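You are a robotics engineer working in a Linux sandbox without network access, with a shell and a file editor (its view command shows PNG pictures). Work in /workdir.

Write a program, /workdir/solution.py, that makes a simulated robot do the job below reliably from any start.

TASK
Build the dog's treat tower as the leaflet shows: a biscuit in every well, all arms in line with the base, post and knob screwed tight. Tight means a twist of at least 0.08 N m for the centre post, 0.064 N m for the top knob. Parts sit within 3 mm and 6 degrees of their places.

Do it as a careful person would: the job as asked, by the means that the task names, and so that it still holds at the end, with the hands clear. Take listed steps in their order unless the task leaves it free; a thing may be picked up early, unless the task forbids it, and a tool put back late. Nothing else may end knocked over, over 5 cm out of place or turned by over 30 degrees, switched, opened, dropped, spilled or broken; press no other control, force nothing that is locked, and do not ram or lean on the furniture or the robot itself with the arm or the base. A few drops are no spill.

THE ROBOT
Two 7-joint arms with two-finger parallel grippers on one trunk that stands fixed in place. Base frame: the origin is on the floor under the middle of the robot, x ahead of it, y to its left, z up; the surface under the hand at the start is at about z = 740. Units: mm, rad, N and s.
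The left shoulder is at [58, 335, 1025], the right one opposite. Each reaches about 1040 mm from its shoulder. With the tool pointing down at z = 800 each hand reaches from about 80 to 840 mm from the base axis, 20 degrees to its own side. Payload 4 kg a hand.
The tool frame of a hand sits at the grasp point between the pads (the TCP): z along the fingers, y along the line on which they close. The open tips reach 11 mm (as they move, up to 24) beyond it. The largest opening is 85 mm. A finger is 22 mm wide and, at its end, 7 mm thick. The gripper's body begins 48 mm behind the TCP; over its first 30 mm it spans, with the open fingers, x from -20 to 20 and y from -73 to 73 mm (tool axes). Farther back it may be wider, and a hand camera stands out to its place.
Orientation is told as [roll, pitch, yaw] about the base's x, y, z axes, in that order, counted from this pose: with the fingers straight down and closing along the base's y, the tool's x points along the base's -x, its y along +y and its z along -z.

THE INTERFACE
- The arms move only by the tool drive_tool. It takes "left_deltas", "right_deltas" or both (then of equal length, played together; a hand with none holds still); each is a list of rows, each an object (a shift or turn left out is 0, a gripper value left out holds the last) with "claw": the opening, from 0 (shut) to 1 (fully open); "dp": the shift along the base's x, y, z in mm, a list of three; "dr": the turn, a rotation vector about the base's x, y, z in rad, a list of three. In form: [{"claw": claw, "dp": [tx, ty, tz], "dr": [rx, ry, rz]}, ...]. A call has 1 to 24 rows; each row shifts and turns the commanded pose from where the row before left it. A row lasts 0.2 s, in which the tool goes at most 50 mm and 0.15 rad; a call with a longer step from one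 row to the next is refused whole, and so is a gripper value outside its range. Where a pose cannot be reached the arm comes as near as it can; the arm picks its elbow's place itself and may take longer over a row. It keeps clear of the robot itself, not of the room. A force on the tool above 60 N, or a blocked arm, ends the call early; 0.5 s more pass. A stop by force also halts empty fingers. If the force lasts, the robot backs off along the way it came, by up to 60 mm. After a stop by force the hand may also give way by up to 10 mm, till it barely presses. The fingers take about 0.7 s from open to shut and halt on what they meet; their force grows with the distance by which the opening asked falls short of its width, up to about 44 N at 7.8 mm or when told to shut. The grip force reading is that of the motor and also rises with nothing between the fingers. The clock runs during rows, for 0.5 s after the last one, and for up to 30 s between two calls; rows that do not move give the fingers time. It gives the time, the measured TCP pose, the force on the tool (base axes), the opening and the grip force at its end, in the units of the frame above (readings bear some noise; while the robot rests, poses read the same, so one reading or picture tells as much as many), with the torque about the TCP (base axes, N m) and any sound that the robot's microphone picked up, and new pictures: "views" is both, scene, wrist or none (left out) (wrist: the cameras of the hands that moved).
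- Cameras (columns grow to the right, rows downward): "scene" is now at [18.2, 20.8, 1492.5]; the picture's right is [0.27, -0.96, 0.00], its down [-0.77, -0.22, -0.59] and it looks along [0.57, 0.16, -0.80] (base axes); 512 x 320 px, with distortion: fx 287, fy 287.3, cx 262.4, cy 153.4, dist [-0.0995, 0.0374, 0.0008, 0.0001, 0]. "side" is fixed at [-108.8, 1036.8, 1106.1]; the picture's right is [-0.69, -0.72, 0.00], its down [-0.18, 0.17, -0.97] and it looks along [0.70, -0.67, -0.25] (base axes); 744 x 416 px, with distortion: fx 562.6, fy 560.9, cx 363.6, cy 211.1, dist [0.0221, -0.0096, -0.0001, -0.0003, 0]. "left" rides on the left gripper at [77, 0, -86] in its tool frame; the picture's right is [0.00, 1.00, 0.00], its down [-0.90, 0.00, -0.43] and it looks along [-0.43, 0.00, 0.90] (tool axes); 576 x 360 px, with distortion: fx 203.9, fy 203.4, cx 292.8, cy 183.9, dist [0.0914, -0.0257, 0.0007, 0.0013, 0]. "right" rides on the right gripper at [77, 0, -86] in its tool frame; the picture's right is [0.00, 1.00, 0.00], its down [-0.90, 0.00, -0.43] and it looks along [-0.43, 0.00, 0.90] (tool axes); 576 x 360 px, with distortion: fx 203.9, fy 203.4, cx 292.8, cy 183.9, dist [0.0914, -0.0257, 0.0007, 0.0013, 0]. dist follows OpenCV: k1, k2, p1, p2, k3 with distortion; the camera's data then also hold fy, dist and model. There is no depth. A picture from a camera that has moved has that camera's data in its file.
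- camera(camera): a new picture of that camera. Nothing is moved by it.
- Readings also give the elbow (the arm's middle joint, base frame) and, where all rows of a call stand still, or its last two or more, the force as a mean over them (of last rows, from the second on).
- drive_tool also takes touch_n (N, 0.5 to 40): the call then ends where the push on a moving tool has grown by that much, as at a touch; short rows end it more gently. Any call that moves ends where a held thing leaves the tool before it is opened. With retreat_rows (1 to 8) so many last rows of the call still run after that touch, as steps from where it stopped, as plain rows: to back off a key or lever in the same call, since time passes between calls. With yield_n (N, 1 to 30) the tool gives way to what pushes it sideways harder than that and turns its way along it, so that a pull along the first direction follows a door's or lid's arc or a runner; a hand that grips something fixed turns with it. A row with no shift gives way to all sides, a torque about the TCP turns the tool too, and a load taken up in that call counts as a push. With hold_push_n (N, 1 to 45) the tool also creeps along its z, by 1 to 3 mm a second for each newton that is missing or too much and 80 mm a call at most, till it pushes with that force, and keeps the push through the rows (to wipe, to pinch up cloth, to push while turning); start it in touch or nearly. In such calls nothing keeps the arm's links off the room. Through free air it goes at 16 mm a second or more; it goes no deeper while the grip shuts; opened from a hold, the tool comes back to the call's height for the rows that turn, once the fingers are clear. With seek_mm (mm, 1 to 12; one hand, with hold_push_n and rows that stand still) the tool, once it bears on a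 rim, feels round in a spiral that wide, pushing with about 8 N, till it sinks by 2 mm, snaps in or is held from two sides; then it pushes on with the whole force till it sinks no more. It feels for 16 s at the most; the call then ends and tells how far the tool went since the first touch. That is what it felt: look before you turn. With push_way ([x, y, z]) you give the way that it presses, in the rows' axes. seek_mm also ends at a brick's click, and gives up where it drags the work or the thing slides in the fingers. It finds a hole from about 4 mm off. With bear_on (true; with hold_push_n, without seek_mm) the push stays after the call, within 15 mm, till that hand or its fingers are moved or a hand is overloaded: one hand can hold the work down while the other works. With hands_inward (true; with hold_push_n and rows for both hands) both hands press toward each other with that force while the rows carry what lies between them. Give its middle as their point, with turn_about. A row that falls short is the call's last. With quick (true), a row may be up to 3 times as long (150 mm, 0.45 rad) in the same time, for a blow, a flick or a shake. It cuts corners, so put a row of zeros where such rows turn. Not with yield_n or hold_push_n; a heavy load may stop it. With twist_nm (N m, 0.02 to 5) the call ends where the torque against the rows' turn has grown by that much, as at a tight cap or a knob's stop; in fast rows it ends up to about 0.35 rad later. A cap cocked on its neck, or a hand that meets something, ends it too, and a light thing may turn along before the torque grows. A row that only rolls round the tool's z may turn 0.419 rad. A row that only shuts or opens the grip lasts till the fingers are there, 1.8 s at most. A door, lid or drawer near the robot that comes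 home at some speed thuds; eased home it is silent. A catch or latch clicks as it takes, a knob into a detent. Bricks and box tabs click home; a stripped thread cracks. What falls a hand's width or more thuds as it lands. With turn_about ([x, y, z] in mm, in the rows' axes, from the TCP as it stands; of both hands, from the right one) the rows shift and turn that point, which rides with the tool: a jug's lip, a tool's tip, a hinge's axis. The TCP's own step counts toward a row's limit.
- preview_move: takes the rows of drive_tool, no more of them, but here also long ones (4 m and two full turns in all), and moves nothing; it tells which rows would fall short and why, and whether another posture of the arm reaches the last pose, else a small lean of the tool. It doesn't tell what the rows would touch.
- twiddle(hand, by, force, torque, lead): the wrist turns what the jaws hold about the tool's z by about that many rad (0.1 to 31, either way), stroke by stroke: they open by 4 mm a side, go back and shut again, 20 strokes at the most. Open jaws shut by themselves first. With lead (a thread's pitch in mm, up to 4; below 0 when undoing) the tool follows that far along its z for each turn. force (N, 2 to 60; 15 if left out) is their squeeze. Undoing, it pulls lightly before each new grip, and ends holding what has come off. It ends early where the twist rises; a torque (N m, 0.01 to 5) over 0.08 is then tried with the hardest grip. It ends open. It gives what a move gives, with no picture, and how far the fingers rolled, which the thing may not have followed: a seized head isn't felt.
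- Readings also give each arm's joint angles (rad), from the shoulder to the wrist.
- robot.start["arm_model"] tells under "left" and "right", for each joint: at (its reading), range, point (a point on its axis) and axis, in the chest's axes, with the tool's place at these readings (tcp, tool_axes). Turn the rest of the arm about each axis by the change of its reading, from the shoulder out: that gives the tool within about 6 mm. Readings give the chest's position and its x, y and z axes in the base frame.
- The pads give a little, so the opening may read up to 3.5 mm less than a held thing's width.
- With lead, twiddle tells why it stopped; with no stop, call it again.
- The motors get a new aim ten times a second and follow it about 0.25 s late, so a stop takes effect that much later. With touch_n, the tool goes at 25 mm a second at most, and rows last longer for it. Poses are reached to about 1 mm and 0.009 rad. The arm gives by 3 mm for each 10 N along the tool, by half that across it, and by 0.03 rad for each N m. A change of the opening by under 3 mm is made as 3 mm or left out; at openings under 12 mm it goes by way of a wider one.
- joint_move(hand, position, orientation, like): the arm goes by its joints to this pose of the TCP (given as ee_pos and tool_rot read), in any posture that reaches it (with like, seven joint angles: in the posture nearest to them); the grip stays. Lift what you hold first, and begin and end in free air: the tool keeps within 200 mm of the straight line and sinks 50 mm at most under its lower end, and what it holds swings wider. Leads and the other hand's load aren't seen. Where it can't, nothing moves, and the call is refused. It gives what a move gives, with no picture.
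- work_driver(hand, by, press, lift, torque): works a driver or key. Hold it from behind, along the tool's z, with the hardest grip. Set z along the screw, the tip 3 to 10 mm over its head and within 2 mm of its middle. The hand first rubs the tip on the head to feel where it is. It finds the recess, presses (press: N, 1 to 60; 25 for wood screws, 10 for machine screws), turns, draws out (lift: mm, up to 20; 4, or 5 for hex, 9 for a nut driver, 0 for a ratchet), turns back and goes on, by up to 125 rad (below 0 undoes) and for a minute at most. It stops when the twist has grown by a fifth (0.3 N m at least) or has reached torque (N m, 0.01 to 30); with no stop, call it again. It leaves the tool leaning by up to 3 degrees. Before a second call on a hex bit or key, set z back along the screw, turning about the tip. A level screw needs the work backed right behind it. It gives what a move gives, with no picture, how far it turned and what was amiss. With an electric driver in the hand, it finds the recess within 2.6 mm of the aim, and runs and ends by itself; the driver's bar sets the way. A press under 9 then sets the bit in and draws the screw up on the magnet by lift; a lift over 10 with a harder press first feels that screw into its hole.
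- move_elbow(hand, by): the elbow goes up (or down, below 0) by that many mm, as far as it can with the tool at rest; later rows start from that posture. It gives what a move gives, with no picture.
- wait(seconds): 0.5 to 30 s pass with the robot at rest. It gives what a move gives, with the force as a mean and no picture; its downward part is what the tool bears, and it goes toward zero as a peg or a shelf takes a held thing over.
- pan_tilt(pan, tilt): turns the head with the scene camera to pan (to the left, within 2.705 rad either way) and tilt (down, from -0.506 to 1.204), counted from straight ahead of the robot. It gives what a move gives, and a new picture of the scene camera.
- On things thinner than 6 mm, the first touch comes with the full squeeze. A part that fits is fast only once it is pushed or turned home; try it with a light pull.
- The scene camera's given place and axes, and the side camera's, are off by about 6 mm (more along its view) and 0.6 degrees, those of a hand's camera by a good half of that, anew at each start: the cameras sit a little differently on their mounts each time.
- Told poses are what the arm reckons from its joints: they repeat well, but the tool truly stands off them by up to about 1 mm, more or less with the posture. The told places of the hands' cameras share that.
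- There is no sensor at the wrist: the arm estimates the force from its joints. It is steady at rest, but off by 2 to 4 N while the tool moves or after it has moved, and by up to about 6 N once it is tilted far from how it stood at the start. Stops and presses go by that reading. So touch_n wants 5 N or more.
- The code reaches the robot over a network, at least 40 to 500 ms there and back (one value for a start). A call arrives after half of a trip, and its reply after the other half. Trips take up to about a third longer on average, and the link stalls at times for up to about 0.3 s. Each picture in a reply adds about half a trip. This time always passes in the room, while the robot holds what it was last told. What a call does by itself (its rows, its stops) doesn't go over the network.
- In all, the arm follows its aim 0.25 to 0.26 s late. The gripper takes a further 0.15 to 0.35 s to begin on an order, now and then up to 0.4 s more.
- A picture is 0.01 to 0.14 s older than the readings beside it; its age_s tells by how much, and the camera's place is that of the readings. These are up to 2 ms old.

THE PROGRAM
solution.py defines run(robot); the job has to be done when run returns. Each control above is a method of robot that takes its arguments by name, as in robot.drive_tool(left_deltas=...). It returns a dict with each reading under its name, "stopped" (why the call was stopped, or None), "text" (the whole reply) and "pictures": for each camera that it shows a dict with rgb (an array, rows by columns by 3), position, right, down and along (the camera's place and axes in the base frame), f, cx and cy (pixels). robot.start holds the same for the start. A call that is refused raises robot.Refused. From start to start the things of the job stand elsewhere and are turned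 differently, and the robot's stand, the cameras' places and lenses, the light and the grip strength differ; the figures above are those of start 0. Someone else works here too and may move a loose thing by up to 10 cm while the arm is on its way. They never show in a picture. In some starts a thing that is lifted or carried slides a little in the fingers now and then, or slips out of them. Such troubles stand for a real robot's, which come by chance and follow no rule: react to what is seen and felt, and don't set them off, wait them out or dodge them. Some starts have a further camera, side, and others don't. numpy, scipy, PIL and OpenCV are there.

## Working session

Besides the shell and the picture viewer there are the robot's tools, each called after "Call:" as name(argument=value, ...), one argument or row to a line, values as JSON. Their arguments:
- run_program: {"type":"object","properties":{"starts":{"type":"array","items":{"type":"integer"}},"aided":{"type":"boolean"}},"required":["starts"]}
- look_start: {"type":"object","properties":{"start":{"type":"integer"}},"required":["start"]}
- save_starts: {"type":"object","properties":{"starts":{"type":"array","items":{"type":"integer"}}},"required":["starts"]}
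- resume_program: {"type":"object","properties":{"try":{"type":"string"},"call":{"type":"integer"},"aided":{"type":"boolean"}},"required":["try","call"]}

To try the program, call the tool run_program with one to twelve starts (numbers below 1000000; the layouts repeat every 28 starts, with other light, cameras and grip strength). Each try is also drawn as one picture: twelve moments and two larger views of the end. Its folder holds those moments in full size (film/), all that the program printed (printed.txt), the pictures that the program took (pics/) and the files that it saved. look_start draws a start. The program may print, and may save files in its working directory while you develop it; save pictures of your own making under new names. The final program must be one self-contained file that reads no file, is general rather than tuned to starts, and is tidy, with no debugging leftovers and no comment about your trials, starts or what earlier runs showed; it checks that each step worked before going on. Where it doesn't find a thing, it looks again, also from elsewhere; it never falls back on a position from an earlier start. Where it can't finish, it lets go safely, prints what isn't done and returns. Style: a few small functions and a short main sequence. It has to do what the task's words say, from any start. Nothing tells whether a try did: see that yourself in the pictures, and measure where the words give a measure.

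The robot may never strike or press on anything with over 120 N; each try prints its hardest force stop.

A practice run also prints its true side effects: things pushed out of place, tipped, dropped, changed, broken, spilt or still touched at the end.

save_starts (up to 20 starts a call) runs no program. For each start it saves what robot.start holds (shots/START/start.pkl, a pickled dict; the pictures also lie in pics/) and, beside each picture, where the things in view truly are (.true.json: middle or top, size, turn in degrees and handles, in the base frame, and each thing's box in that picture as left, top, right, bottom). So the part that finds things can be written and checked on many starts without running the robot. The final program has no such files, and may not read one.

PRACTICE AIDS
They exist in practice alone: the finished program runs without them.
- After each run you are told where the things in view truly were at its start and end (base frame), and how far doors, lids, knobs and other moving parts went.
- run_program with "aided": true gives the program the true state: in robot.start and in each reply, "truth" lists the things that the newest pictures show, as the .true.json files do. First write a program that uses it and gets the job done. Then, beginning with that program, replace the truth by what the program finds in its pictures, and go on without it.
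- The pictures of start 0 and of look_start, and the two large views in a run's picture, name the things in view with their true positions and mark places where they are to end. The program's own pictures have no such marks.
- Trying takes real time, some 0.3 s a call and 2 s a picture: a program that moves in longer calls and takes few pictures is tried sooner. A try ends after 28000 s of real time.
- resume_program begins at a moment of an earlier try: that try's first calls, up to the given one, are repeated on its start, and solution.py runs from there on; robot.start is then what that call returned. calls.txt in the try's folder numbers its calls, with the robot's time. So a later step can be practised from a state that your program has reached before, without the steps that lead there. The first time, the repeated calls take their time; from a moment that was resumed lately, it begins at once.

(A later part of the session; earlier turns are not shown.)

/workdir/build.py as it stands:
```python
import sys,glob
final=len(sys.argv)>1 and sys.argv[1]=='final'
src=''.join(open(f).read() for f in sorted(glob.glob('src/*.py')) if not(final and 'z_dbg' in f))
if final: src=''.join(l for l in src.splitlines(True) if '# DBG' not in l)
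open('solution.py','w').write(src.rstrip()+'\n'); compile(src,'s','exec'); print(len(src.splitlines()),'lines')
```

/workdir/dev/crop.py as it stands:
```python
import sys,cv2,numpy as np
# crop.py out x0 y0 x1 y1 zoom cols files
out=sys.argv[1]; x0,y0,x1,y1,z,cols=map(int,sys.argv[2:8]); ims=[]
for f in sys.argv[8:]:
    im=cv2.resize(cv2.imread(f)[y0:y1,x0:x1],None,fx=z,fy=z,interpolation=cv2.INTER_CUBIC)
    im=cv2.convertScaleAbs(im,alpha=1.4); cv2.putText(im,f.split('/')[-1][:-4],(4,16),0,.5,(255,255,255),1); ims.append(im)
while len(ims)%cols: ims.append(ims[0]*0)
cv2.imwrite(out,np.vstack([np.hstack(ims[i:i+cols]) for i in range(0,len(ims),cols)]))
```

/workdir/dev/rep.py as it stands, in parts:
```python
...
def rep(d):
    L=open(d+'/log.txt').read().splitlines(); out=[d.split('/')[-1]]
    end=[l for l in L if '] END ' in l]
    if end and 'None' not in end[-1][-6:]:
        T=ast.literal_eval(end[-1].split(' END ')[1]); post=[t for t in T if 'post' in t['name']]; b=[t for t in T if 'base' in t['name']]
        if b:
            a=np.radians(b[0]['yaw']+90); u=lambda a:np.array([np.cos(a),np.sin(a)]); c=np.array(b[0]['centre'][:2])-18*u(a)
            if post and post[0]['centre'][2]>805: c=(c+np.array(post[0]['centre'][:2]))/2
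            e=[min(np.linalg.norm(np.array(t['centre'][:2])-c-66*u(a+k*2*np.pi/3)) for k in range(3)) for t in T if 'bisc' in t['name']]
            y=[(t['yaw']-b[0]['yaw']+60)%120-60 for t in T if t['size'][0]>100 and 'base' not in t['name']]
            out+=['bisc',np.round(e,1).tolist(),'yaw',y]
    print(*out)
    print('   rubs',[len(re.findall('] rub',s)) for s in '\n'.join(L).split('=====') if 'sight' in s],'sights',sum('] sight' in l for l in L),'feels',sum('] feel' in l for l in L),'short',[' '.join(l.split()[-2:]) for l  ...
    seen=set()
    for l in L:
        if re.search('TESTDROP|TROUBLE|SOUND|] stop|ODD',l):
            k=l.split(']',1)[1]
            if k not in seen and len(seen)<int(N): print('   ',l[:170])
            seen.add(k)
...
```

```bash
cd /workdir && p=runs/025_start108/pics; python3 dev/crop.py v/a.png 0 0 576 360 1 3 $p/508_right.png $p/512_right.png $p/523_right.png $p/525_right.png $p/528_right.png $p/532_right.png; sed -n 470,492p runs/025_start108/calls.txt
```

```text
470 638.2 s drive_tool
471 639.3 s drive_tool
472 640.5 s drive_tool
473 642.5 s drive_tool
474 644.7 s drive_tool
475 644.8 s camera
476 647.1 s drive_tool
477 647.2 s camera
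478 648.4 s drive_tool
479 650.8 s drive_tool
480 650.9 s camera
481 652.3 s drive_tool
482 653.5 s drive_tool
483 654.8 s drive_tool
484 654.9 s camera
485 656.0 s drive_tool
486 656.8 s drive_tool
487 657.7 s drive_tool
488 659.5 s drive_tool
489 661.4 s drive_tool
490 662.9 s drive_tool
491 664.1 s drive_tool
492 666.9 s drive_tool
```

View /workdir/v/a.png

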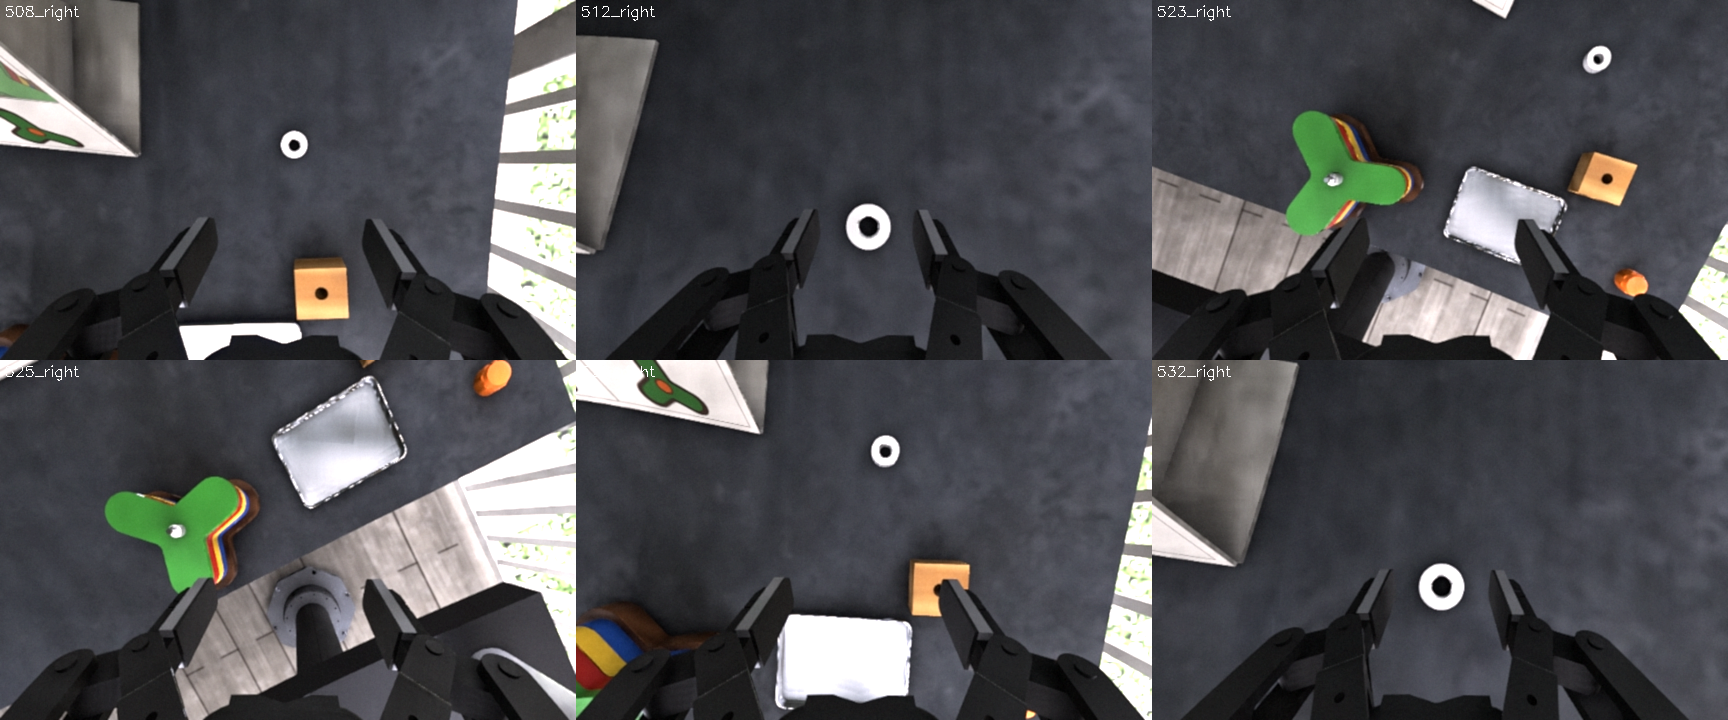

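```bash
cd /workdir && sed -i "s/TESTDROP|TROUBLE|SOUND|\] stop|ODD/TESTDROP|TROUBLE|SOUND|] stop|ODD|WOUND/" dev/rep.py && python3 build.py
```

```text
1141 lines
```

Call:
run_program(
  starts=[101,112,113,114,115,116,117,118,119,120,121,122],
  aided=true,
)

```text
start 101: the program crashed; ended at 338 s after 239 calls; force stops 0; side effects: tt yellow is still touched; picture: runs/030_start101/film.png
truly, at the start (base frame, mm): puzzle base middle [616.0, 21.0, 755.0], turned -89.0 degrees; blue tier middle [616.0, 484.0, 750.0], turned -161.0 degrees; round biscuit middle [413.0, -196.0, 750.0], turned -82.0 degrees; round biscuit middle [420.0, -251.0, 750.0], turned -65.0 degrees; round biscuit middle [428.0, -307.0, 750.0], turned -48.0 degrees; yellow tier middle [464.0, 278.0, 750.0], turned -89.0 degrees; round biscuit middle [452.0, -190.0, 750.0], turned -42.0 degrees; round biscuit middle [460.0, -246.0, 750.0], turned -25.0 degrees; round biscuit middle [467.0, -301.0, 750.0], turned -8.0 degrees; red tier middle [688.0, 245.0, 750.0], turned -28.0 degrees; round biscuit middle [492.0, -185.0, 750.0], turned -2.0 degrees; round biscuit middle [499.0, -241.0, 750.0], turned 15.0 degrees; round biscuit middle [507.0, -296.0, 750.0], turned 32.0 degrees; green cover middle [685.0, -192.0, 746.0], turned -179.0 degrees; spacer ring middle [483.0, -396.0, 745.0], turned -131.0 degrees; centre post middle [644.0, -360.0, 795.0], turned -77.0 degrees
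truly, at the end (base frame, mm): puzzle base middle [616.0, 20.0, 755.0], turned -93.0 degrees; blue tier middle [589.0, 7.0, 780.0], turned 147.0 degrees; round biscuit middle [413.0, -196.0, 750.0], turned -82.0 degrees; round biscuit middle [420.0, -251.0, 750.0], turned -65.0 degrees; round biscuit middle [428.0, -307.0, 750.0], turned -48.0 degrees; yellow tier middle [542.0, 470.0, 959.0], turned -17.0 degrees; round biscuit middle [563.0, -34.0, 782.0], turned -4.0 degrees; round biscuit middle [460.0, -246.0, 750.0], turned -25.0 degrees; round biscuit middle [467.0, -301.0, 750.0], turned -8.0 degrees; red tier middle [688.0, 245.0, 750.0], turned -28.0 degrees; round biscuit middle [568.0, 80.0, 782.0], turned 105.0 degrees; round biscuit middle [665.0, 18.0, 782.0], turned 1.0 degrees; round biscuit middle [507.0, -296.0, 750.0], turned 32.0 degrees; green cover middle [685.0, -192.0, 746.0], turned -179.0 degrees; spacer ring middle [483.0, -396.0, 745.0], turned -131.0 degrees; centre post middle [598.0, 21.0, 813.0], turned -46.0 degrees
putting on the yellow tier: it found no way there; nothing moved
putting on the yellow tier: it found no way there; nothing moved
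putting on the yellow tier: it found no way there; nothing moved
putting on the yellow tier: it found no way there; nothing moved
putting on the yellow tier: it found no way there; nothing moved
putting on the yellow tier: it found no way there; nothing moved
Not done: putting on the yellow tier, and the steps after it.
taking the hand away: it found no way there; nothing moved
Traceback (most recent call last):
  File "solution.py", line 1141, in run
    SPY=Spy(robot); SPY.rng=np.random.default_rng(int(abs(sum(robot.start['left_ee_pos']))*10)); main_run(SPY)
                                                                                                 ~~~~~~~~^^^^^
  File "solution.py", line 1097, in run
    job.busy.look_at(job.tower.point(800), 1000); dbg('END', SPY.truth)  # DBG
    ~~~~~~~~~~~~~~~~^^^^^^^^^^^^^^^^^^^^^^^^^^^^
  File "solution.py", line 516, in look_at
    self.travel(self.within_reach(place, yaw, tilt), yaw, tilt)
    ~~~~~~~~~~~^^^^^^^^^^^^^^^^^^^^^^^^^^^^^^^^^^^^^^^^^^^^^^^^
  File "solution.py", line 489, in travel
    self.park()
    ~~~~~~~~~^^
  File "solution.py", line 483, in park
    self.readings.update(self.robot.joint_move(hand=self.name, like=USUAL_POSTURE, **goal))
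                         ~~~~~~~~~~~~~~~~~~~~~^^^^^^^^^^^^^^^^^^^^^^^^^^^^^^^^^^^^^^^^^^^^
  File "solution.py", line 1106, in f
    r=a(**kw); s.n+=1
Refused: it found no way there; nothing moved

start 112: the program ran to its end; ended at 946 s after 599 calls; force stops 0; side effects: none; picture: runs/030_start112/film.png
truly, at the start (base frame, mm): puzzle base middle [486.0, 168.0, 755.0], turned 175.0 degrees; blue tier middle [617.0, 642.0, 750.0], turned 49.0 degrees; round biscuit middle [441.0, -7.0, 750.0], turned -98.0 degrees; round biscuit middle [433.0, -62.0, 750.0], turned -81.0 degrees; round biscuit middle [425.0, -118.0, 750.0], turned -64.0 degrees; yellow tier middle [466.0, 422.0, 750.0], turned -90.0 degrees; round biscuit middle [481.0, -13.0, 750.0], turned -58.0 degrees; round biscuit middle [473.0, -68.0, 750.0], turned -41.0 degrees; round biscuit middle [464.0, -123.0, 750.0], turned -24.0 degrees; red tier middle [716.0, 376.0, 750.0], turned -26.0 degrees; round biscuit middle [520.0, -18.0, 750.0], turned -18.0 degrees; round biscuit middle [512.0, -74.0, 750.0], turned -1.0 degrees; round biscuit middle [504.0, -129.0, 750.0], turned 16.0 degrees; green cover middle [697.0, 33.0, 746.0], turned -88.0 degrees; spacer ring middle [533.0, -236.0, 745.0], turned -46.0 degrees; centre post middle [672.0, -221.0, 795.0], turned -112.0 degrees
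truly, at the end (base frame, mm): puzzle base middle [481.0, 169.0, 755.0], turned 161.0 degrees; blue tier middle [503.0, 189.0, 780.0], turned -79.0 degrees; round biscuit middle [553.0, 199.0, 782.0], turned -90.0 degrees; round biscuit middle [442.0, 236.0, 802.0], turned 30.0 degrees; round biscuit middle [467.0, 124.0, 822.0], turned 14.0 degrees; yellow tier middle [482.0, 170.0, 800.0], turned 162.0 degrees; round biscuit middle [468.0, 124.0, 782.0], turned -35.0 degrees; round biscuit middle [552.0, 199.0, 802.0], turned 4.0 degrees; round biscuit middle [467.0, 124.0, 802.0], turned 32.0 degrees; red tier middle [503.0, 190.0, 820.0], turned -78.0 degrees; round biscuit middle [443.0, 236.0, 782.0], turned 97.0 degrees; round biscuit middle [442.0, 236.0, 822.0], turned 91.0 degrees; round biscuit middle [552.0, 200.0, 822.0], turned 22.0 degrees; green cover middle [503.0, 190.0, 836.0], turned -78.0 degrees; spacer ring middle [487.0, 186.0, 847.0], turned -9.0 degrees; centre post middle [487.0, 186.0, 813.0], turned -86.0 degrees
putting on the biscuit: the fingers met something above the biscuit
The tower is built.

start 113: the program ran to its end; ended at 240 s after 185 calls; force stops 0; side effects: none; picture: runs/030_start113/film.png
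truly, at the start (base frame, mm): puzzle base middle [716.0, -42.0, 755.0], turned -87.0 degrees; blue tier middle [730.0, 468.0, 750.0], turned -146.0 degrees; round biscuit middle [574.0, -215.0, 750.0], turned -99.0 degrees; round biscuit middle [565.0, -271.0, 750.0], turned -82.0 degrees; round biscuit middle [556.0, -326.0, 750.0], turned -65.0 degrees; yellow tier middle [564.0, 210.0, 750.0], turned 94.0 degrees; round biscuit middle [613.0, -222.0, 750.0], turned -59.0 degrees; round biscuit middle [604.0, -277.0, 750.0], turned -42.0 degrees; round biscuit middle [595.0, -332.0, 750.0], turned -25.0 degrees; red tier middle [761.0, 219.0, 750.0], turned 173.0 degrees; round biscuit middle [653.0, -228.0, 750.0], turned -19.0 degrees; round biscuit middle [644.0, -283.0, 750.0], turned -2.0 degrees; round biscuit middle [635.0, -339.0, 750.0], turned 15.0 degrees; green cover middle [792.0, -261.0, 746.0], turned -95.0 degrees; spacer ring middle [695.0, -464.0, 745.0], turned -146.0 degrees; centre post middle [782.0, -421.0, 795.0], turned -98.0 degrees
truly, at the end (base frame, mm): puzzle base middle [624.0, -3.0, 755.0], turned -82.0 degrees; blue tier middle [730.0, 468.0, 750.0], turned -146.0 degrees; round biscuit middle [574.0, -215.0, 750.0], turned -99.0 degrees; round biscuit middle [565.0, -271.0, 750.0], turned -82.0 degrees; round biscuit middle [556.0, -326.0, 750.0], turned -65.0 degrees; yellow tier middle [564.0, 210.0, 750.0], turned 94.0 degrees; round biscuit middle [613.0, -222.0, 750.0], turned -59.0 degrees; round biscuit middle [604.0, -277.0, 750.0], turned -42.0 degrees; round biscuit middle [595.0, -332.0, 750.0], turned -25.0 degrees; red tier middle [761.0, 219.0, 750.0], turned 173.0 degrees; round biscuit middle [653.0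, -228.0, 750.0], turned -19.0 degrees; round biscuit middle [644.0, -283.0, 750.0], turned -2.0 degrees; round biscuit middle [635.0, -339.0, 750.0], turned 15.0 degrees; green cover middle [792.0, -261.0, 746.0], turned -95.0 degrees; spacer ring middle [695.0, -464.0, 745.0], turned -146.0 degrees; centre post middle [639.0, 14.0, 778.0], turned -60.0 degrees
tightening the centre post: the fingers have not got the centre post
tightening the centre post: the fingers have not got the centre post
tightening the centre post: the fingers have not got the centre post
Not done: tightening the centre post, and the steps after it.

start 114: the program ran to its end; ended at 937 s after 567 calls; force stops 0; side effects: none; picture: runs/030_start114/film.png
truly, at the start (base frame, mm): puzzle base middle [705.0, 16.0, 755.0], turned -84.0 degrees; blue tier middle [656.0, 470.0, 750.0], turned 94.0 degrees; round biscuit middle [552.0, -203.0, 750.0], turned -107.0 degrees; round biscuit middle [535.0, -257.0, 750.0], turned -90.0 degrees; round biscuit middle [519.0, -310.0, 750.0], turned -73.0 degrees; yellow tier middle [568.0, 239.0, 750.0], turned -91.0 degrees; round biscuit middle [590.0, -215.0, 750.0], turned -67.0 degrees; round biscuit middle [574.0, -268.0, 750.0], turned -50.0 degrees; round biscuit middle [557.0, -322.0, 750.0], turned -33.0 degrees; red tier middle [792.0, 258.0, 750.0], turned -24.0 degrees; round biscuit middle [628.0, -227.0, 750.0], turned -27.0 degrees; round biscuit middle [612.0, -280.0, 750.0], turned -10.0 degrees; round biscuit middle [596.0, -334.0, 750.0], turned 7.0 degrees; green cover middle [795.0, -194.0, 746.0], turned -89.0 degrees; spacer ring middle [827.0, -373.0, 745.0], turned -46.0 degrees; centre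 post middle [744.0, -366.0, 795.0], turned -85.0 degrees
truly, at the end (base frame, mm): puzzle base middle [625.0, -6.0, 755.0], turned -90.0 degrees; blue tier middle [599.0, 9.0, 780.0], turned 30.0 degrees; round biscuit middle [675.0, -4.0, 782.0], turned -109.0 degrees; round biscuit middle [675.0, -4.0, 802.0], turned -103.0 degrees; round biscuit middle [675.0, -5.0, 822.0], turned -80.0 degrees; yellow tier middle [624.0, -5.0, 800.0], turned -90.0 degrees; round biscuit middle [574.0, 53.0, 782.0], turned 51.0 degrees; round biscuit middle [575.0, 53.0, 802.0], turned 65.0 degrees; round biscuit middle [576.0, -61.0, 822.0], turned 27.0 degrees; red tier middle [624.0, -6.0, 820.0], turned -89.0 degrees; round biscuit middle [575.0, -61.0, 782.0], turned 33.0 degrees; round biscuit middle [575.0, -62.0, 802.0], turned 50.0 degrees; round biscuit middle [573.0, 51.0, 822.0], turned 133.0 degrees; green cover middle [624.0, -5.0, 836.0], turned -89.0 degrees; spacer ring middle [608.0, -6.0, 847.0], turned -15.0 degrees; centre post middle [607.0, -6.0, 813.0], turned -57.0 degrees
The tower is built.

start 115: the program ran to its end; ended at 842 s after 573 calls; force stops 0; side effects: none; picture: runs/030_start115/film.png
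truly, at the start (base frame, mm): puzzle base middle [672.0, -25.0, 755.0], turned -92.0 degrees; blue tier middle [599.0, 450.0, 750.0], turned 61.0 degrees; round biscuit middle [525.0, -225.0, 750.0], turned -87.0 degrees; round biscuit middle [528.0, -281.0, 750.0], turned -70.0 degrees; round biscuit middle [531.0, -336.0, 750.0], turned -53.0 degrees; yellow tier middle [567.0, 211.0, 750.0], turned -86.0 degrees; round biscuit middle [565.0, -222.0, 750.0], turned -47.0 degrees; round biscuit middle [568.0, -278.0, 750.0], turned -30.0 degrees; round biscuit middle [571.0, -334.0, 750.0], turned -13.0 degrees; red tier middle [780.0, 217.0, 750.0], turned -23.0 degrees; round biscuit middle [605.0, -220.0, 750.0], turned -7.0 degrees; round biscuit middle [608.0, -276.0, 750.0], turned 10.0 degrees; round biscuit middle [611.0, -332.0, 750.0], turned 27.0 degrees; green cover middle [799.0, -227.0, 746.0], turned -179.0 degrees; spacer ring middle [569.0, -544.0, 745.0], turned -117.0 degrees; centre post middle [799.0, -385.0, 795.0], turned -55.0 degrees
truly, at the end (base frame, mm): puzzle base middle [614.0, -31.0, 755.0], turned -99.0 degrees; blue tier middle [590.0, -13.0, 780.0], turned 22.0 degrees; round biscuit middle [555.0, -80.0, 782.0], turned -60.0 degrees; round biscuit middle [556.0, -80.0, 802.0], turned -35.0 degrees; round biscuit middle [556.0, -79.0, 822.0], turned -11.0 degrees; yellow tier middle [613.0, -30.0, 800.0], turned -98.0 degrees; round biscuit middle [571.0, 34.0, 782.0], turned 56.0 degrees; round biscuit middle [572.0, 35.0, 802.0], turned 86.0 degrees; round biscuit middle [571.0, 34.0, 822.0], turned 86.0 degrees; red tier middle [613.0, -30.0, 820.0], turned -98.0 degrees; round biscuit middle [663.0, -38.0, 782.0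], turned -26.0 degrees; round biscuit middle [663.0, -37.0, 802.0], turned 3.0 degrees; round biscuit middle [663.0, -37.0, 822.0], turned 26.0 degrees; green cover middle [612.0, -30.0, 836.0], turned -98.0 degrees; spacer ring middle [596.0, -28.0, 847.0], turned -69.0 degrees; centre post middle [596.0, -28.0, 813.0], turned -29.0 degrees
The tower is built.

start 116: the program ran to its end; ended at 913 s after 584 calls; force stops 0; side effects: none; picture: runs/030_start116/film.png
truly, at the start (base frame, mm): puzzle base middle [643.0, 93.0, 755.0], turned -89.0 degrees; blue tier middle [677.0, 585.0, 750.0], turned -36.0 degrees; round biscuit middle [565.0, -93.0, 750.0], turned -113.0 degrees; round biscuit middle [544.0, -144.0, 750.0], turned -96.0 degrees; round biscuit middle [522.0, -196.0, 750.0], turned -79.0 degrees; yellow tier middle [566.0, 308.0, 750.0], turned -89.0 degrees; round biscuit middle [602.0, -108.0, 750.0], turned -73.0 degrees; round biscuit middle [580.0, -160.0, 750.0], turned -56.0 degrees; round biscuit middle [559.0, -211.0, 750.0], turned -39.0 degrees; red tier middle [785.0, 333.0, 750.0], turned -61.0 degrees; round biscuit middle [639.0, -124.0, 750.0], turned -33.0 degrees; round biscuit middle [617.0, -176.0, 750.0], turned -16.0 degrees; round biscuit middle [595.0, -227.0, 750.0], turned 1.0 degrees; green cover middle [798.0, -185.0, 746.0], turned 74.0 degrees; spacer ring middle [681.0, -472.0, 745.0], turned 164.0 degrees; centre post middle [770.0, -350.0, 795.0], turned -115.0 degrees
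truly, at the end (base frame, mm): puzzle base middle [583.0, 72.0, 755.0], turned -94.0 degrees; blue tier middle [582.0, 73.0, 780.0], turned -94.0 degrees; round biscuit middle [632.0, 68.0, 782.0], turned -122.0 degrees; round biscuit middle [632.0, 69.0, 802.0], turned -77.0 degrees; round biscuit middle [633.0, 69.0, 822.0], turned -62.0 degrees; yellow tier middle [582.0, 73.0, 800.0], turned -94.0 degrees; round biscuit middle [536.0, 135.0, 782.0], turned 58.0 degrees; round biscuit middle [536.0, 135.0, 802.0], turned 77.0 degrees; round biscuit middle [536.0, 135.0, 822.0], turned 99.0 degrees; red tier middle [582.0, 72.0, 820.0], turned -94.0 degrees; round biscuit middle [529.0, 20.0, 782.0], turned 0.0 degrees; round biscuit middle [530.0, 19.0, 802.0], turned 21.0 degrees; round biscuit middle [530.0, 20.0, 822.0], turned 44.0 degrees; green cover middle [557.0, 60.0, 836.0], turned 146.0 degrees; spacer ring middle [566.0, 74.0, 847.0], turned -147.0 degrees; centre post middle [566.0, 74.0, 813.0], turned -83.0 degrees
The tower is built.

start 117: the program ran to its end; ended at 774 s after 580 calls; force stops 0; side effects: none; picture: runs/030_start117/film.png
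truly, at the start (base frame, mm): puzzle base middle [545.0, 14.0, 755.0], turned 177.0 degrees; blue tier middle [567.0, 468.0, 750.0], turned -8.0 degrees; round biscuit middle [495.0, -149.0, 750.0], turned -94.0 degrees; round biscuit middle [491.0, -205.0, 750.0], turned -77.0 degrees; round biscuit middle [487.0, -260.0, 750.0], turned -60.0 degrees; yellow tier middle [527.0, 214.0, 750.0], turned -95.0 degrees; round biscuit middle [535.0, -151.0, 750.0], turned -54.0 degrees; round biscuit middle [531.0, -207.0, 750.0], turned -37.0 degrees; round biscuit middle [527.0, -263.0, 750.0], turned -20.0 degrees; red tier middle [739.0, 223.0, 750.0], turned 78.0 degrees; round biscuit middle [575.0, -154.0, 750.0], turned -14.0 degrees; round biscuit middle [571.0, -210.0, 750.0], turned 3.0 degrees; round biscuit middle [567.0, -266.0, 750.0], turned 20.0 degrees; green cover middle [743.0, -212.0, 746.0], turned -109.0 degrees; spacer ring middle [579.0, -444.0, 745.0], turned 148.0 degrees; centre post middle [709.0, -391.0, 795.0], turned -122.0 degrees
truly, at the end (base frame, mm): puzzle base middle [542.0, 13.0, 755.0], turned 170.0 degrees; blue tier middle [560.0, 36.0, 780.0], turned -70.0 degrees; round biscuit middle [608.0, 54.0, 802.0], turned -105.0 degrees; round biscuit middle [495.0, 72.0, 802.0], turned -142.0 degrees; round biscuit middle [494.0, 71.0, 822.0], turned -117.0 degrees; yellow tier middle [561.0, 37.0, 800.0], turned -70.0 degrees; round biscuit middle [533.0, -34.0, 782.0], turned 1.0 degrees; round biscuit middle [495.0, 72.0, 782.0], turned -18.0 degrees; round biscuit middle [535.0, -34.0, 822.0], turned -43.0 degrees; red tier middle [533.0, 41.0, 820.0], turned 51.0 degrees; round biscuit middle [608.0, 55.0, 782.0], turned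 8.0 degrees; round biscuit middle [535.0, -34.0, 802.0], turned 69.0 degrees; round biscuit middle [607.0, 55.0, 822.0], turned 31.0 degrees; green cover middle [561.0, 37.0, 836.0], turned -69.0 degrees; spacer ring middle [545.0, 31.0, 847.0], turned -166.0 degrees; centre post middle [545.0, 31.0, 813.0], turned -90.0 degrees
putting on the biscuit: the biscuit is not where it was
The tower is built.

start 118: the program ran to its end; ended at 906 s after 598 calls; force stops 0; side effects: none; picture: runs/030_start118/film.png
truly, at the start (base frame, mm): puzzle base middle [658.0, 23.0, 755.0], turned -92.0 degrees; blue tier middle [680.0, 502.0, 750.0], turned 22.0 degrees; round biscuit middle [471.0, -158.0, 750.0], turned -96.0 degrees; round biscuit middle [464.0, -214.0, 750.0], turned -79.0 degrees; round biscuit middle [458.0, -269.0, 750.0], turned -62.0 degrees; yellow tier middle [531.0, 256.0, 750.0], turned -88.0 degrees; round biscuit middle [510.0, -162.0, 750.0], turned -56.0 degrees; round biscuit middle [504.0, -218.0, 750.0], turned -39.0 degrees; round biscuit middle [498.0, -274.0, 750.0], turned -22.0 degrees; red tier middle [730.0, 276.0, 750.0], turned -18.0 degrees; round biscuit middle [550.0, -167.0, 750.0], turned -16.0 degrees; round biscuit middle [544.0, -223.0, 750.0], turned 1.0 degrees; round biscuit middle [538.0, -278.0, 750.0], turned 18.0 degrees; green cover middle [741.0, -191.0, 746.0], turned 4.0 degrees; spacer ring middle [476.0, -370.0, 745.0], turned -179.0 degrees; centre post middle [675.0, -346.0, 795.0], turned -75.0 degrees
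truly, at the end (base frame, mm): puzzle base middle [600.0, 21.0, 755.0], turned -97.0 degrees; blue tier middle [598.0, 21.0, 780.0], turned -97.0 degrees; round biscuit middle [543.0, -30.0, 782.0], turned -77.0 degrees; round biscuit middle [544.0, -29.0, 802.0], turned -30.0 degrees; round biscuit middle [544.0, -30.0, 822.0], turned -25.0 degrees; yellow tier middle [598.0, 21.0, 800.0], turned -96.0 degrees; round biscuit middle [555.0, 85.0, 782.0], turned 34.0 degrees; round biscuit middle [556.0, 84.0, 802.0], turned 71.0 degrees; round biscuit middle [555.0, 84.0, 822.0], turned 79.0 degrees; red tier middle [598.0, 21.0, 820.0], turned -96.0 degrees; round biscuit middle [648.0, 15.0, 782.0], turned -40.0 degrees; round biscuit middle [649.0, 15.0, 802.0], turned -17.0 degrees; round biscuit middle [649.0, 15.0, 822.0], turned 16.0 degrees; green cover middle [575.0, 38.0, 836.0], turned 24.0 degrees; spacer ring middle [581.0, 23.0, 847.0], turned -98.0 degrees; centre post middle [582.0, 23.0, 813.0], turned -47.0 degrees
The tower is built.

start 119: the program ran to its end; ended at 989 s after 597 calls; force stops 0; side effects: none; picture: runs/030_start119/film.png
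truly, at the start (base frame, mm): puzzle base middle [681.0, 31.0, 755.0], turned -88.0 degrees; blue tier middle [764.0, 516.0, 750.0], turned -129.0 degrees; round biscuit middle [526.0, -140.0, 750.0], turned -89.0 degrees; round biscuit middle [526.0, -196.0, 750.0], turned -72.0 degrees; round biscuit middle [527.0, -252.0, 750.0], turned -55.0 degrees; yellow tier middle [569.0, 252.0, 750.0], turned -93.0 degrees; round biscuit middle [566.0, -139.0, 750.0], turned -49.0 degrees; round biscuit middle [566.0, -195.0, 750.0], turned -32.0 degrees; round biscuit middle [567.0, -251.0, 750.0], turned -15.0 degrees; red tier middle [767.0, 263.0, 750.0], turned 86.0 degrees; round biscuit middle [606.0, -139.0, 750.0], turned -9.0 degrees; round biscuit middle [606.0, -195.0, 750.0], turned 8.0 degrees; round biscuit middle [607.0, -251.0, 750.0], turned 25.0 degrees; green cover middle [771.0, -185.0, 746.0], turned -80.0 degrees; spacer ring middle [548.0, -343.0, 745.0], turned -77.0 degrees; centre post middle [805.0, -351.0, 795.0], turned -100.0 degrees
truly, at the end (base frame, mm): puzzle base middle [604.0, 22.0, 755.0], turned -106.0 degrees; blue tier middle [576.0, 15.0, 780.0], turned 134.0 degrees; round biscuit middle [571.0, 93.0, 782.0], turned -8.0 degrees; round biscuit middle [652.0, 9.0, 802.0], turned -149.0 degrees; round biscuit middle [541.0, -20.0, 822.0], turned -20.0 degrees; yellow tier middle [603.0, 22.0, 800.0], turned -105.0 degrees; round biscuit middle [570.0, 92.0, 802.0], turned 34.0 degrees; round biscuit middle [652.0, 9.0, 782.0], turned -41.0 degrees; round biscuit middle [653.0, 10.0, 822.0], turned -49.0 degrees; red tier middle [583.0, 43.0, 820.0], turned 15.0 degrees; round biscuit middle [541.0, -20.0, 782.0], turned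 28.0 degrees; round biscuit middle [541.0, -19.0, 802.0], turned 58.0 degrees; round biscuit middle [570.0, 91.0, 822.0], turned 118.0 degrees; green cover middle [603.0, 22.0, 836.0], turned -105.0 degrees; spacer ring middle [587.0, 26.0, 847.0], turned -93.0 degrees; centre post middle [587.0, 27.0, 813.0], turned -74.0 degrees
The tower is built.

start 120: the program ran to its end; ended at 962 s after 615 calls; force stops 0; side effects: none; picture: runs/030_start120/film.png
truly, at the start (base frame, mm): puzzle base middle [500.0, 82.0, 755.0], turned 180.0 degrees; blue tier middle [696.0, 568.0, 750.0], turned 67.0 degrees; round biscuit middle [426.0, -168.0, 750.0], turned -77.0 degrees; round biscuit middle [439.0, -222.0, 750.0], turned -60.0 degrees; round biscuit middle [452.0, -277.0, 750.0], turned -43.0 degrees; yellow tier middle [443.0, 401.0, 750.0], turned 90.0 degrees; round biscuit middle [465.0, -158.0, 750.0], turned -37.0 degrees; round biscuit middle [478.0, -213.0, 750.0], turned -20.0 degrees; round biscuit middle [491.0, -267.0, 750.0], turned -3.0 degrees; red tier middle [645.0, 312.0, 750.0], turned -120.0 degrees; round biscuit middle [504.0, -149.0, 750.0], turned 3.0 degrees; round biscuit middle [517.0, -204.0, 750.0], turned 20.0 degrees; round biscuit middle [530.0, -258.0, 750.0], turned 37.0 degrees; green cover middle [679.0, -170.0, 746.0], turned -91.0 degrees; spacer ring middle [407.0, -389.0, 745.0], turned -138.0 degrees; centre post middle [725.0, -317.0, 795.0], turned -74.0 degrees
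truly, at the end (base frame, mm): puzzle base middle [499.0, 83.0, 755.0], turned 172.0 degrees; blue tier middle [488.0, 111.0, 780.0], turned 53.0 degrees; round biscuit middle [493.0, 36.0, 782.0], turned -18.0 degrees; round biscuit middle [493.0, 36.0, 802.0], turned 4.0 degrees; round biscuit middle [450.0, 138.0, 822.0], turned -91.0 degrees; yellow tier middle [516.0, 107.0, 800.0], turned -67.0 degrees; round biscuit middle [449.0, 140.0, 782.0], turned -87.0 degrees; round biscuit middle [449.0, 139.0, 802.0], turned -70.0 degrees; round biscuit middle [563.0, 127.0, 822.0], turned 13.0 degrees; red tier middle [500.0, 84.0, 820.0], turned 174.0 degrees; round biscuit middle [565.0, 125.0, 782.0], turned 10.0 degrees; round biscuit middle [563.0, 126.0, 802.0], turned 30.0 degrees; round biscuit middle [494.0, 35.0, 822.0], turned 98.0 degrees; green cover middle [516.0, 107.0, 836.0], turned -66.0 degrees; spacer ring middle [501.0, 101.0, 847.0], turned -9.0 degrees; centre post middle [501.0, 101.0, 813.0], turned -37.0 degrees
The tower is built.

start 121: the program ran to its end; ended at 405 s after 348 calls; force stops 0; side effects: none; picture: runs/030_start121/film.png
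truly, at the start (base frame, mm): puzzle base middle [743.0, 126.0, 755.0], turned 179.0 degrees; blue tier middle [592.0, 590.0, 750.0], turned 43.0 degrees; round biscuit middle [521.0, -57.0, 750.0], turned -83.0 degrees; round biscuit middle [528.0, -113.0, 750.0], turned -66.0 degrees; round biscuit middle [535.0, -169.0, 750.0], turned -49.0 degrees; yellow tier middle [566.0, 330.0, 750.0], turned -83.0 degrees; round biscuit middle [561.0, -52.0, 750.0], turned -43.0 degrees; round biscuit middle [568.0, -108.0, 750.0], turned -26.0 degrees; round biscuit middle [574.0, -164.0, 750.0], turned -9.0 degrees; red tier middle [783.0, 343.0, 750.0], turned -174.0 degrees; round biscuit middle [600.0, -47.0, 750.0], turned -3.0 degrees; round biscuit middle [607.0, -103.0, 750.0], turned 14.0 degrees; round biscuit middle [614.0, -159.0, 750.0], turned 31.0 degrees; green cover middle [786.0, -127.0, 746.0], turned -70.0 degrees; spacer ring middle [846.0, -281.0, 745.0], turned 104.0 degrees; centre post middle [704.0, -295.0, 795.0], turned -96.0 degrees
truly, at the end (base frame, mm): puzzle base middle [569.0, 85.0, 755.0], turned 160.0 degrees; blue tier middle [592.0, 590.0, 750.0], turned 43.0 degrees; round biscuit middle [521.0, -57.0, 750.0], turned -83.0 degrees; round biscuit middle [528.0, -113.0, 750.0], turned -66.0 degrees; round biscuit middle [535.0, -169.0, 750.0], turned -49.0 degrees; yellow tier middle [566.0, 330.0, 750.0], turned -83.0 degrees; round biscuit middle [561.0, -52.0, 750.0], turned -43.0 degrees; round biscuit middle [568.0, -108.0, 750.0], turned -26.0 degrees; round biscuit middle [574.0, -164.0, 750.0], turned -9.0 degrees; red tier middle [783.0, 343.0, 750.0], turned -174.0 degrees; round biscuit middle [600.0, -47.0, 750.0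], turned -3.0 degrees; round biscuit middle [607.0, -103.0, 750.0], turned 14.0 degrees; round biscuit middle [614.0, -159.0, 750.0], turned 31.0 degrees; green cover middle [786.0, -127.0, 746.0], turned -70.0 degrees; spacer ring middle [846.0, -281.0, 745.0], turned 104.0 degrees; centre post middle [683.0, -292.0, 778.0], turned -88.0 degrees
putting on the centre post: the centre post does not find its thread
putting on the centre post: the centre post does not find its thread
putting on the centre post: the centre post does not find its thread
putting on the centre post: the right hand does not get to [591. 101. 841.]
putting on the centre post: nothing bears the centre post
putting on the centre post: nothing bears the centre post
Not done: putting on the centre post, and the steps after it.

start 122: the program ran to its end; ended at 942 s after 625 calls; force stops 0; side effects: none; picture: runs/030_start122/film.png
truly, at the start (base frame, mm): puzzle base middle [582.0, 9.0, 755.0], turned 114.0 degrees; blue tier middle [729.0, 516.0, 750.0], turned -4.0 degrees; round biscuit middle [577.0, -210.0, 750.0], turned -104.0 degrees; round biscuit middle [564.0, -264.0, 750.0], turned -87.0 degrees; round biscuit middle [551.0, -319.0, 750.0], turned -70.0 degrees; yellow tier middle [577.0, 288.0, 750.0], turned 7.0 degrees; round biscuit middle [616.0, -219.0, 750.0], turned -64.0 degrees; round biscuit middle [603.0, -274.0, 750.0], turned -47.0 degrees; round biscuit middle [590.0, -328.0, 750.0], turned -30.0 degrees; red tier middle [795.0, 253.0, 750.0], turned -102.0 degrees; round biscuit middle [655.0, -229.0, 750.0], turned -24.0 degrees; round biscuit middle [642.0, -283.0, 750.0], turned -7.0 degrees; round biscuit middle [629.0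, -337.0, 750.0], turned 10.0 degrees; green cover middle [821.0, -156.0, 746.0], turned 91.0 degrees; spacer ring middle [547.0, -482.0, 745.0], turned -108.0 degrees; centre post middle [747.0, -395.0, 795.0], turned -91.0 degrees
truly, at the end (base frame, mm): puzzle base middle [584.0, -7.0, 755.0], turned 112.0 degrees; blue tier middle [603.0, 15.0, 780.0], turned -8.0 degrees; round biscuit middle [611.0, 63.0, 782.0], turned -38.0 degrees; round biscuit middle [611.0, 65.0, 802.0], turned 1.0 degrees; round biscuit middle [610.0, 66.0, 822.0], turned 10.0 degrees; yellow tier middle [603.0, 15.0, 800.0], turned -8.0 degrees; round biscuit middle [539.0, -26.0, 782.0], turned -56.0 degrees; round biscuit middle [541.0, -25.0, 802.0], turned -19.0 degrees; round biscuit middle [541.0, -25.0, 822.0], turned -11.0 degrees; red tier middle [614.0, -11.0, 820.0], turned -128.0 degrees; round biscuit middle [653.0, -44.0, 782.0], turned -60.0 degrees; round biscuit middle [653.0, -45.0, 802.0], turned -49.0 degrees; round biscuit middle [653.0, -44.0, 822.0], turned -39.0 degrees; green cover middle [586.0, -7.0, 836.0], turned 112.0 degrees; spacer ring middle [601.0, -1.0, 847.0], turned -62.0 degrees; centre post middle [601.0, -1.0, 813.0], turned -54.0 degrees
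setting up the base: the pictures of the base do not agree
The tower is built.
```

```bash
cd /workdir && echo == 101; grep -m3 -B6 WOUND runs/030_start101/log.txt | cut -c1-200 | head -30; echo == 113; grep -v "END" runs/030_start113/log.txt | cut -c1-200 | head -50; echo == 121; grep -v END runs/030_start121/log.txt | cut -c1-200 | head -45
```

```text
== 101
[208 309] tower 283 [0.1 0.1] -0.001 T[0.2, -0.7, 0.0] -0.0 0
[208 309] seen biscuit 1.0 [ 0.3 -0. ] -0.0 T[-0.5, -1.1, 0.0] 0
[209 312] ===== putting on the yellow tier
[214 318] grasp yellow tier [448. 278. 740.] [-4.36 2.12 0.35]
[218 323] hover yellow tier 0.97 [ 0.2 -0.1 0. ] T[0.8, 0.1, 0.0] 0.5 0 0.06
[221 327] grip 54.1 37.4 [-0.5 -0.1 -0.5]
[224 332] WOUND [498. 445. 979.] [ 2.068 -0.428 2.075 1.817 0.503 0.956 -0.422]
[224 332] TROUBLE it found no way there; nothing moved
[225 333] WOUND [498. 445. 980.] [ 2.068 -0.426 2.075 1.813 0.501 0.96 -0.428]
[225 333] TROUBLE it found no way there; nothing moved
[226 334] WOUND [498. 445. 979.] [ 2.059 -0.433 2.07  1.812 0.497 0.962 -0.412]
== 113
[2 7] ===== setting up the base
[17 32] calib [ 2.419 2.055 0.539 0.   0.   0.009 -0.058 -2.318 1.783 0.001 -0.002 -0.006 -0.227] 0.93 rms 0.46
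[20 36] slide [699. -43. 740.] (array([-100.,  40.,  0.]), 0)
[20 36] grasp base [699. -43. 740.] [-3.2  2.16 0.35]
[24 41] hover base 0.97 [-0.5 -0.5 0. ] T[0.8, -0.5, 0.0] 0.5 0 0.08
[27 46] grip 72.0 23.4 [0.3 0.3 0.3]
[31 56] ===== measuring the base
[46 80] calib [-0.777 -2.226 -0.579 0.   0.   0.004 2.649 0.435 0.303 -0.005 -0.001 -0.002 -0.224] 0.98 rms 0.43
[46 80] ===== putting on the centre post
[52 88] grasp centre post [ 781. -421. 744.] [-4.65 -3.26 0.15]
[56 93] hover centre post 0.88 [-0.2 0.4 0. ] T[-1.2, 0.7, 0.0] 0 0.07
[60 99] grip 16.0 24.2 [-0. -0.2 -0.7]
[64 104] load centre post 0.82 [-0.18 0.04 0.03 0.  0.  0.  0.03] T[-0.2, 0.3, 3.2] 0
[64 104] tower 214 [-0.5 0. ] -0.002 T[-1.8, -0.6, 0.0] 0.5 0
[67 106] load centre post 0.67 [-0.48 0.05 1.28 0.  0.04 0.  0.14] T[0.0, 0.6, 5.2] 1
[71 110] rim 4.8
[75 114] feel [ 0.4 -0.7] -0.3 [ 2. -0.2 0. ]
[78 118] feel [0.9 0.2] -0.4 [ 1.3 0.4 -0.4]
[83 122] feel [0.5 0.8] -0.5 [ 0.6 0.6 -0.3]
[88 127] feel [-0.8 2.1] -0.3 [1.8 0.3 0.3]
[91 130] feel [-1.4 -0.5] -0.3 [ 0.5 -1.1 0. ]
[95 135] feel [-0.5 -1.3] -0.4 [ 1.5 -0.9 2.2]
[98 138] feel [ 0.8 -0.8] -0.7 [ 2.4 -1.1 1.5]
[102 142] feel [2.5 0. ] -0.9 [1.4 0.3 0.8]
[105 146] feel [3.2 0.9] -1.3 [1.5 0.4 0.3]
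[110 150] feel [0.8 2.3] -0.8 [ 1.8 0.1 -1.5]
[113 154] feel [-0.4 2.7] -0.8 [ 2.2 1.1 -0.8]
[116 157] feel [-1.1 2.6] -0.8 [0.9 0. 0.7]
[119 160] feel [-2.1 1.4] -0.8 [ 2.3 0.4 -0.8]
[122 164] feel [-3.2 0. ] -1.0 [ 1.8 -0.3 0. ]
[125 167] feel [-1.8 -1.4] -1.2 [2.9 0. 0.2]
[129 171] feel [-2. -2.2] -1.3 [ 2.5 -1.8 -0.3]
[132 174] feel [ 0.3 -2.7] -1.3 [ 4.1 -0.4 -0.1]
[137 179] feel [ 0.8 -2.3] -1.5 [ 2. -0.7 0.8]
[142 184] feel [ 1.8 -0.9] -2.0 [ 0. -0.9 7.2]
[148 191] ODD [('centre post', [639.0, 14.0, 778.0], 90)]
[148 191] tower 182 [ 0.4 -0.9] 0.0 T[-1.5, -1.5, 0.0] 0.5 0
[148 191] seen centre post 0.29 [2.2 1.8] 0.0 T[-32.1, -19.2, 0.0] 90
[150 193] ODD [('centre post', [639.0, 14.0, 778.0], 90)]
[150 193] tower 174 [0.1 0.3] 0.0 T[-1.3, -1.1, 0.0] 0.5 0
[150 193] seen centre post 0.48 [2.2 1. ] 0.0 T[-31.9, -19.7, 0.0] 90
[153 196] ODD [('centre post', [639.0, 14.0, 778.0], 90)]
[153 196] tower 181 [-0.2 -0.1] 0.0 T[-1.5, -1.2, 0.0] 0.6 0
[153 196] seen centre post 0.26 [1.4 1. ] -0.0 T[-32.9, -19.7, 0.0] 90
[155 199] ODD [('centre post', [639.0, 14.0, 778.0], 90)]
[155 199] tower 176 [-0.1 0.6] -0.001 T[-1.6, -0.6, 0.0] 0.5 0
[155 199] seen centre post 0.56 [1.4 0.1] -0.0 T[-33.1, -20.0, 0.0] 90
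[155 199] ===== tightening the centre post
[160 208] ODD [('centre post', [639.0, 14.0, 778.0], 90)]
[160 208] tower 220 [-0.2 0.3] 0.004 T[-1.8, -0.3, 0.0] 0.7 0
== 121
[2 6] ===== setting up the base
[17 32] calib [-0.237 1.126 -0.122 0.   0.   0.006 -2.353 -0.65  0.068 -0.002 0.006 -0.004 -0.262] 0.97 rms 0.43
[20 36] slide [744. 144. 740.] (array([-180., -40.,  0.]), -0.5)
[20 36] grasp base [744. 144. 740.] [-3.22 2.6  0.35]
[24 42] hover base 0.97 [-0.4 -0.3 0. ] T[0.3, -0.4, 0.0] -0.2 0 -0.32
[27 47] grip 72.0 28.0 [-0.2 0.3 -1.1]
[31 57] ===== measuring the base
[48 82] calib [ 4.681 2.624 0.014 0.   0.  -0.002 0.977 -3.499 -2.042 0.004 -0.003 0.002 -0.158] 0.97 rms 0.4
[48 82] ===== putting on the centre post
[54 89] grasp centre post [ 704. -295. 744.] [-4.8 -3.08 0. ]
[58 94] hover centre post 0.88 [-1. -0.6 0. ] T[-1.3, -0.6, 0.0] 0 0.1
[62 100] grip 15.6 28.1 [ 0.2 0.8 -1.2]
[66 105] load centre post 0.8 [-4.15 -0.2 -2.42 0.  -0.  0.  -0.18] T[3.0, 2.7, 11.5] 0
[66 105] tower 213 [-0.  0.1] 0.0 T[-0.9, 0.2, 0.0] 0.3 0
[69 108] load centre post 0.76 [-0.37 0.04 0.13 0.  0.02 0.  -0.19] T[3.3, 3.4, 11.7] 1
[73 112] rim 11.1
[77 116] feel [-0.4 0.7] -0.0 [-0.2 -0.7 1.1]
[80 120] feel [ 1.1 -0.3] -0.1 [ 1.3 -0.8 1.1]
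[84 124] feel [0.5 1.1] -0.1 [ 1.6 -0.1 1.7]
[89 129] feel [-0.1 1.9] -0.2 [1.4 0.6 1.4]
[94 134] feel [-1.4 0.4] -0.1 [ 1.4 -1.1 1. ]
[99 138] feel [-0.9 -1.1] -0.0 [ 0.2 -0.5 0.7]
[104 143] feel [ 1. -0.5] -0.3 [-0.1 -0.3 0.9]
[107 147] feel [2.9 0.6] -0.4 [ 0.5 -0.3 1.3]
[110 150] feel [3.2 1.1] -0.6 [1.7 0.3 1.8]
[113 153] feel [1.1 2.5] -0.4 [ 1.3 -1.  1.5]
[116 157] feel [-0.  3.1] -0.2 [0.7 0.3 0.6]
[119 160] feel [-1.1 2.6] -0.3 [ 0.5 -0.6 0.9]
[124 165] feel [-2.1 1.7] -0.5 [-0.6 -0.2 1.4]
[127 168] feel [-3.  0.5] -0.3 [ 0.5 -0.2 1.1]
[132 173] feel [-3.2 -0.6] -0.3 [ 1.5 -0.3 -1. ]
[135 176] feel [-1.9 -3.5] -0.5 [ 0.6 -0.9 2.2]
[138 180] feel [-0.2 -2.7] -0.6 [ 0. -1.1 1. ]
[143 185] feel [ 1.3 -2.5] -0.5 [ 0.4 -0.3 1.4]
[148 190] feel [ 1.7 -1.3] -0.5 [ 1.4 -1.5 0.6]
[148 190] TROUBLE the centre post does not find its thread
[151 193] ODD [('centre post', [539.0, 71.0, 885.0], 4)]
[151 193] load centre post 0.79 [ 2.56 0.19 1.07 0.  0.01 0.  -0.2 ] T[1.3, 1.6, 11.5] 4
[151 193] tower 211 [ 0.3 -0.2] 0.0 T[-0.6, 0.1, 0.0] 0.4 0
[154 196] ODD [('centre post', [579.0, 92.0, 824.0], 5)]
[154 196] load centre post 0.76 [ 0.21 0.  -0.13 0.  0.  0.  -0.15] T[1.4, 0.9, 11.5] 5
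[158 200] rim 11.4
[161 204] feel [ 0.6 -0.3] -0.5 [ 0.4 -0.3 1.5]
[166 209] feel [1.3 0.3] -0.8 [0.2 0.1 1.4]
[169 212] feel [1.4 0.9] -0.4 [ 1.7 -0.8 0.8]
```

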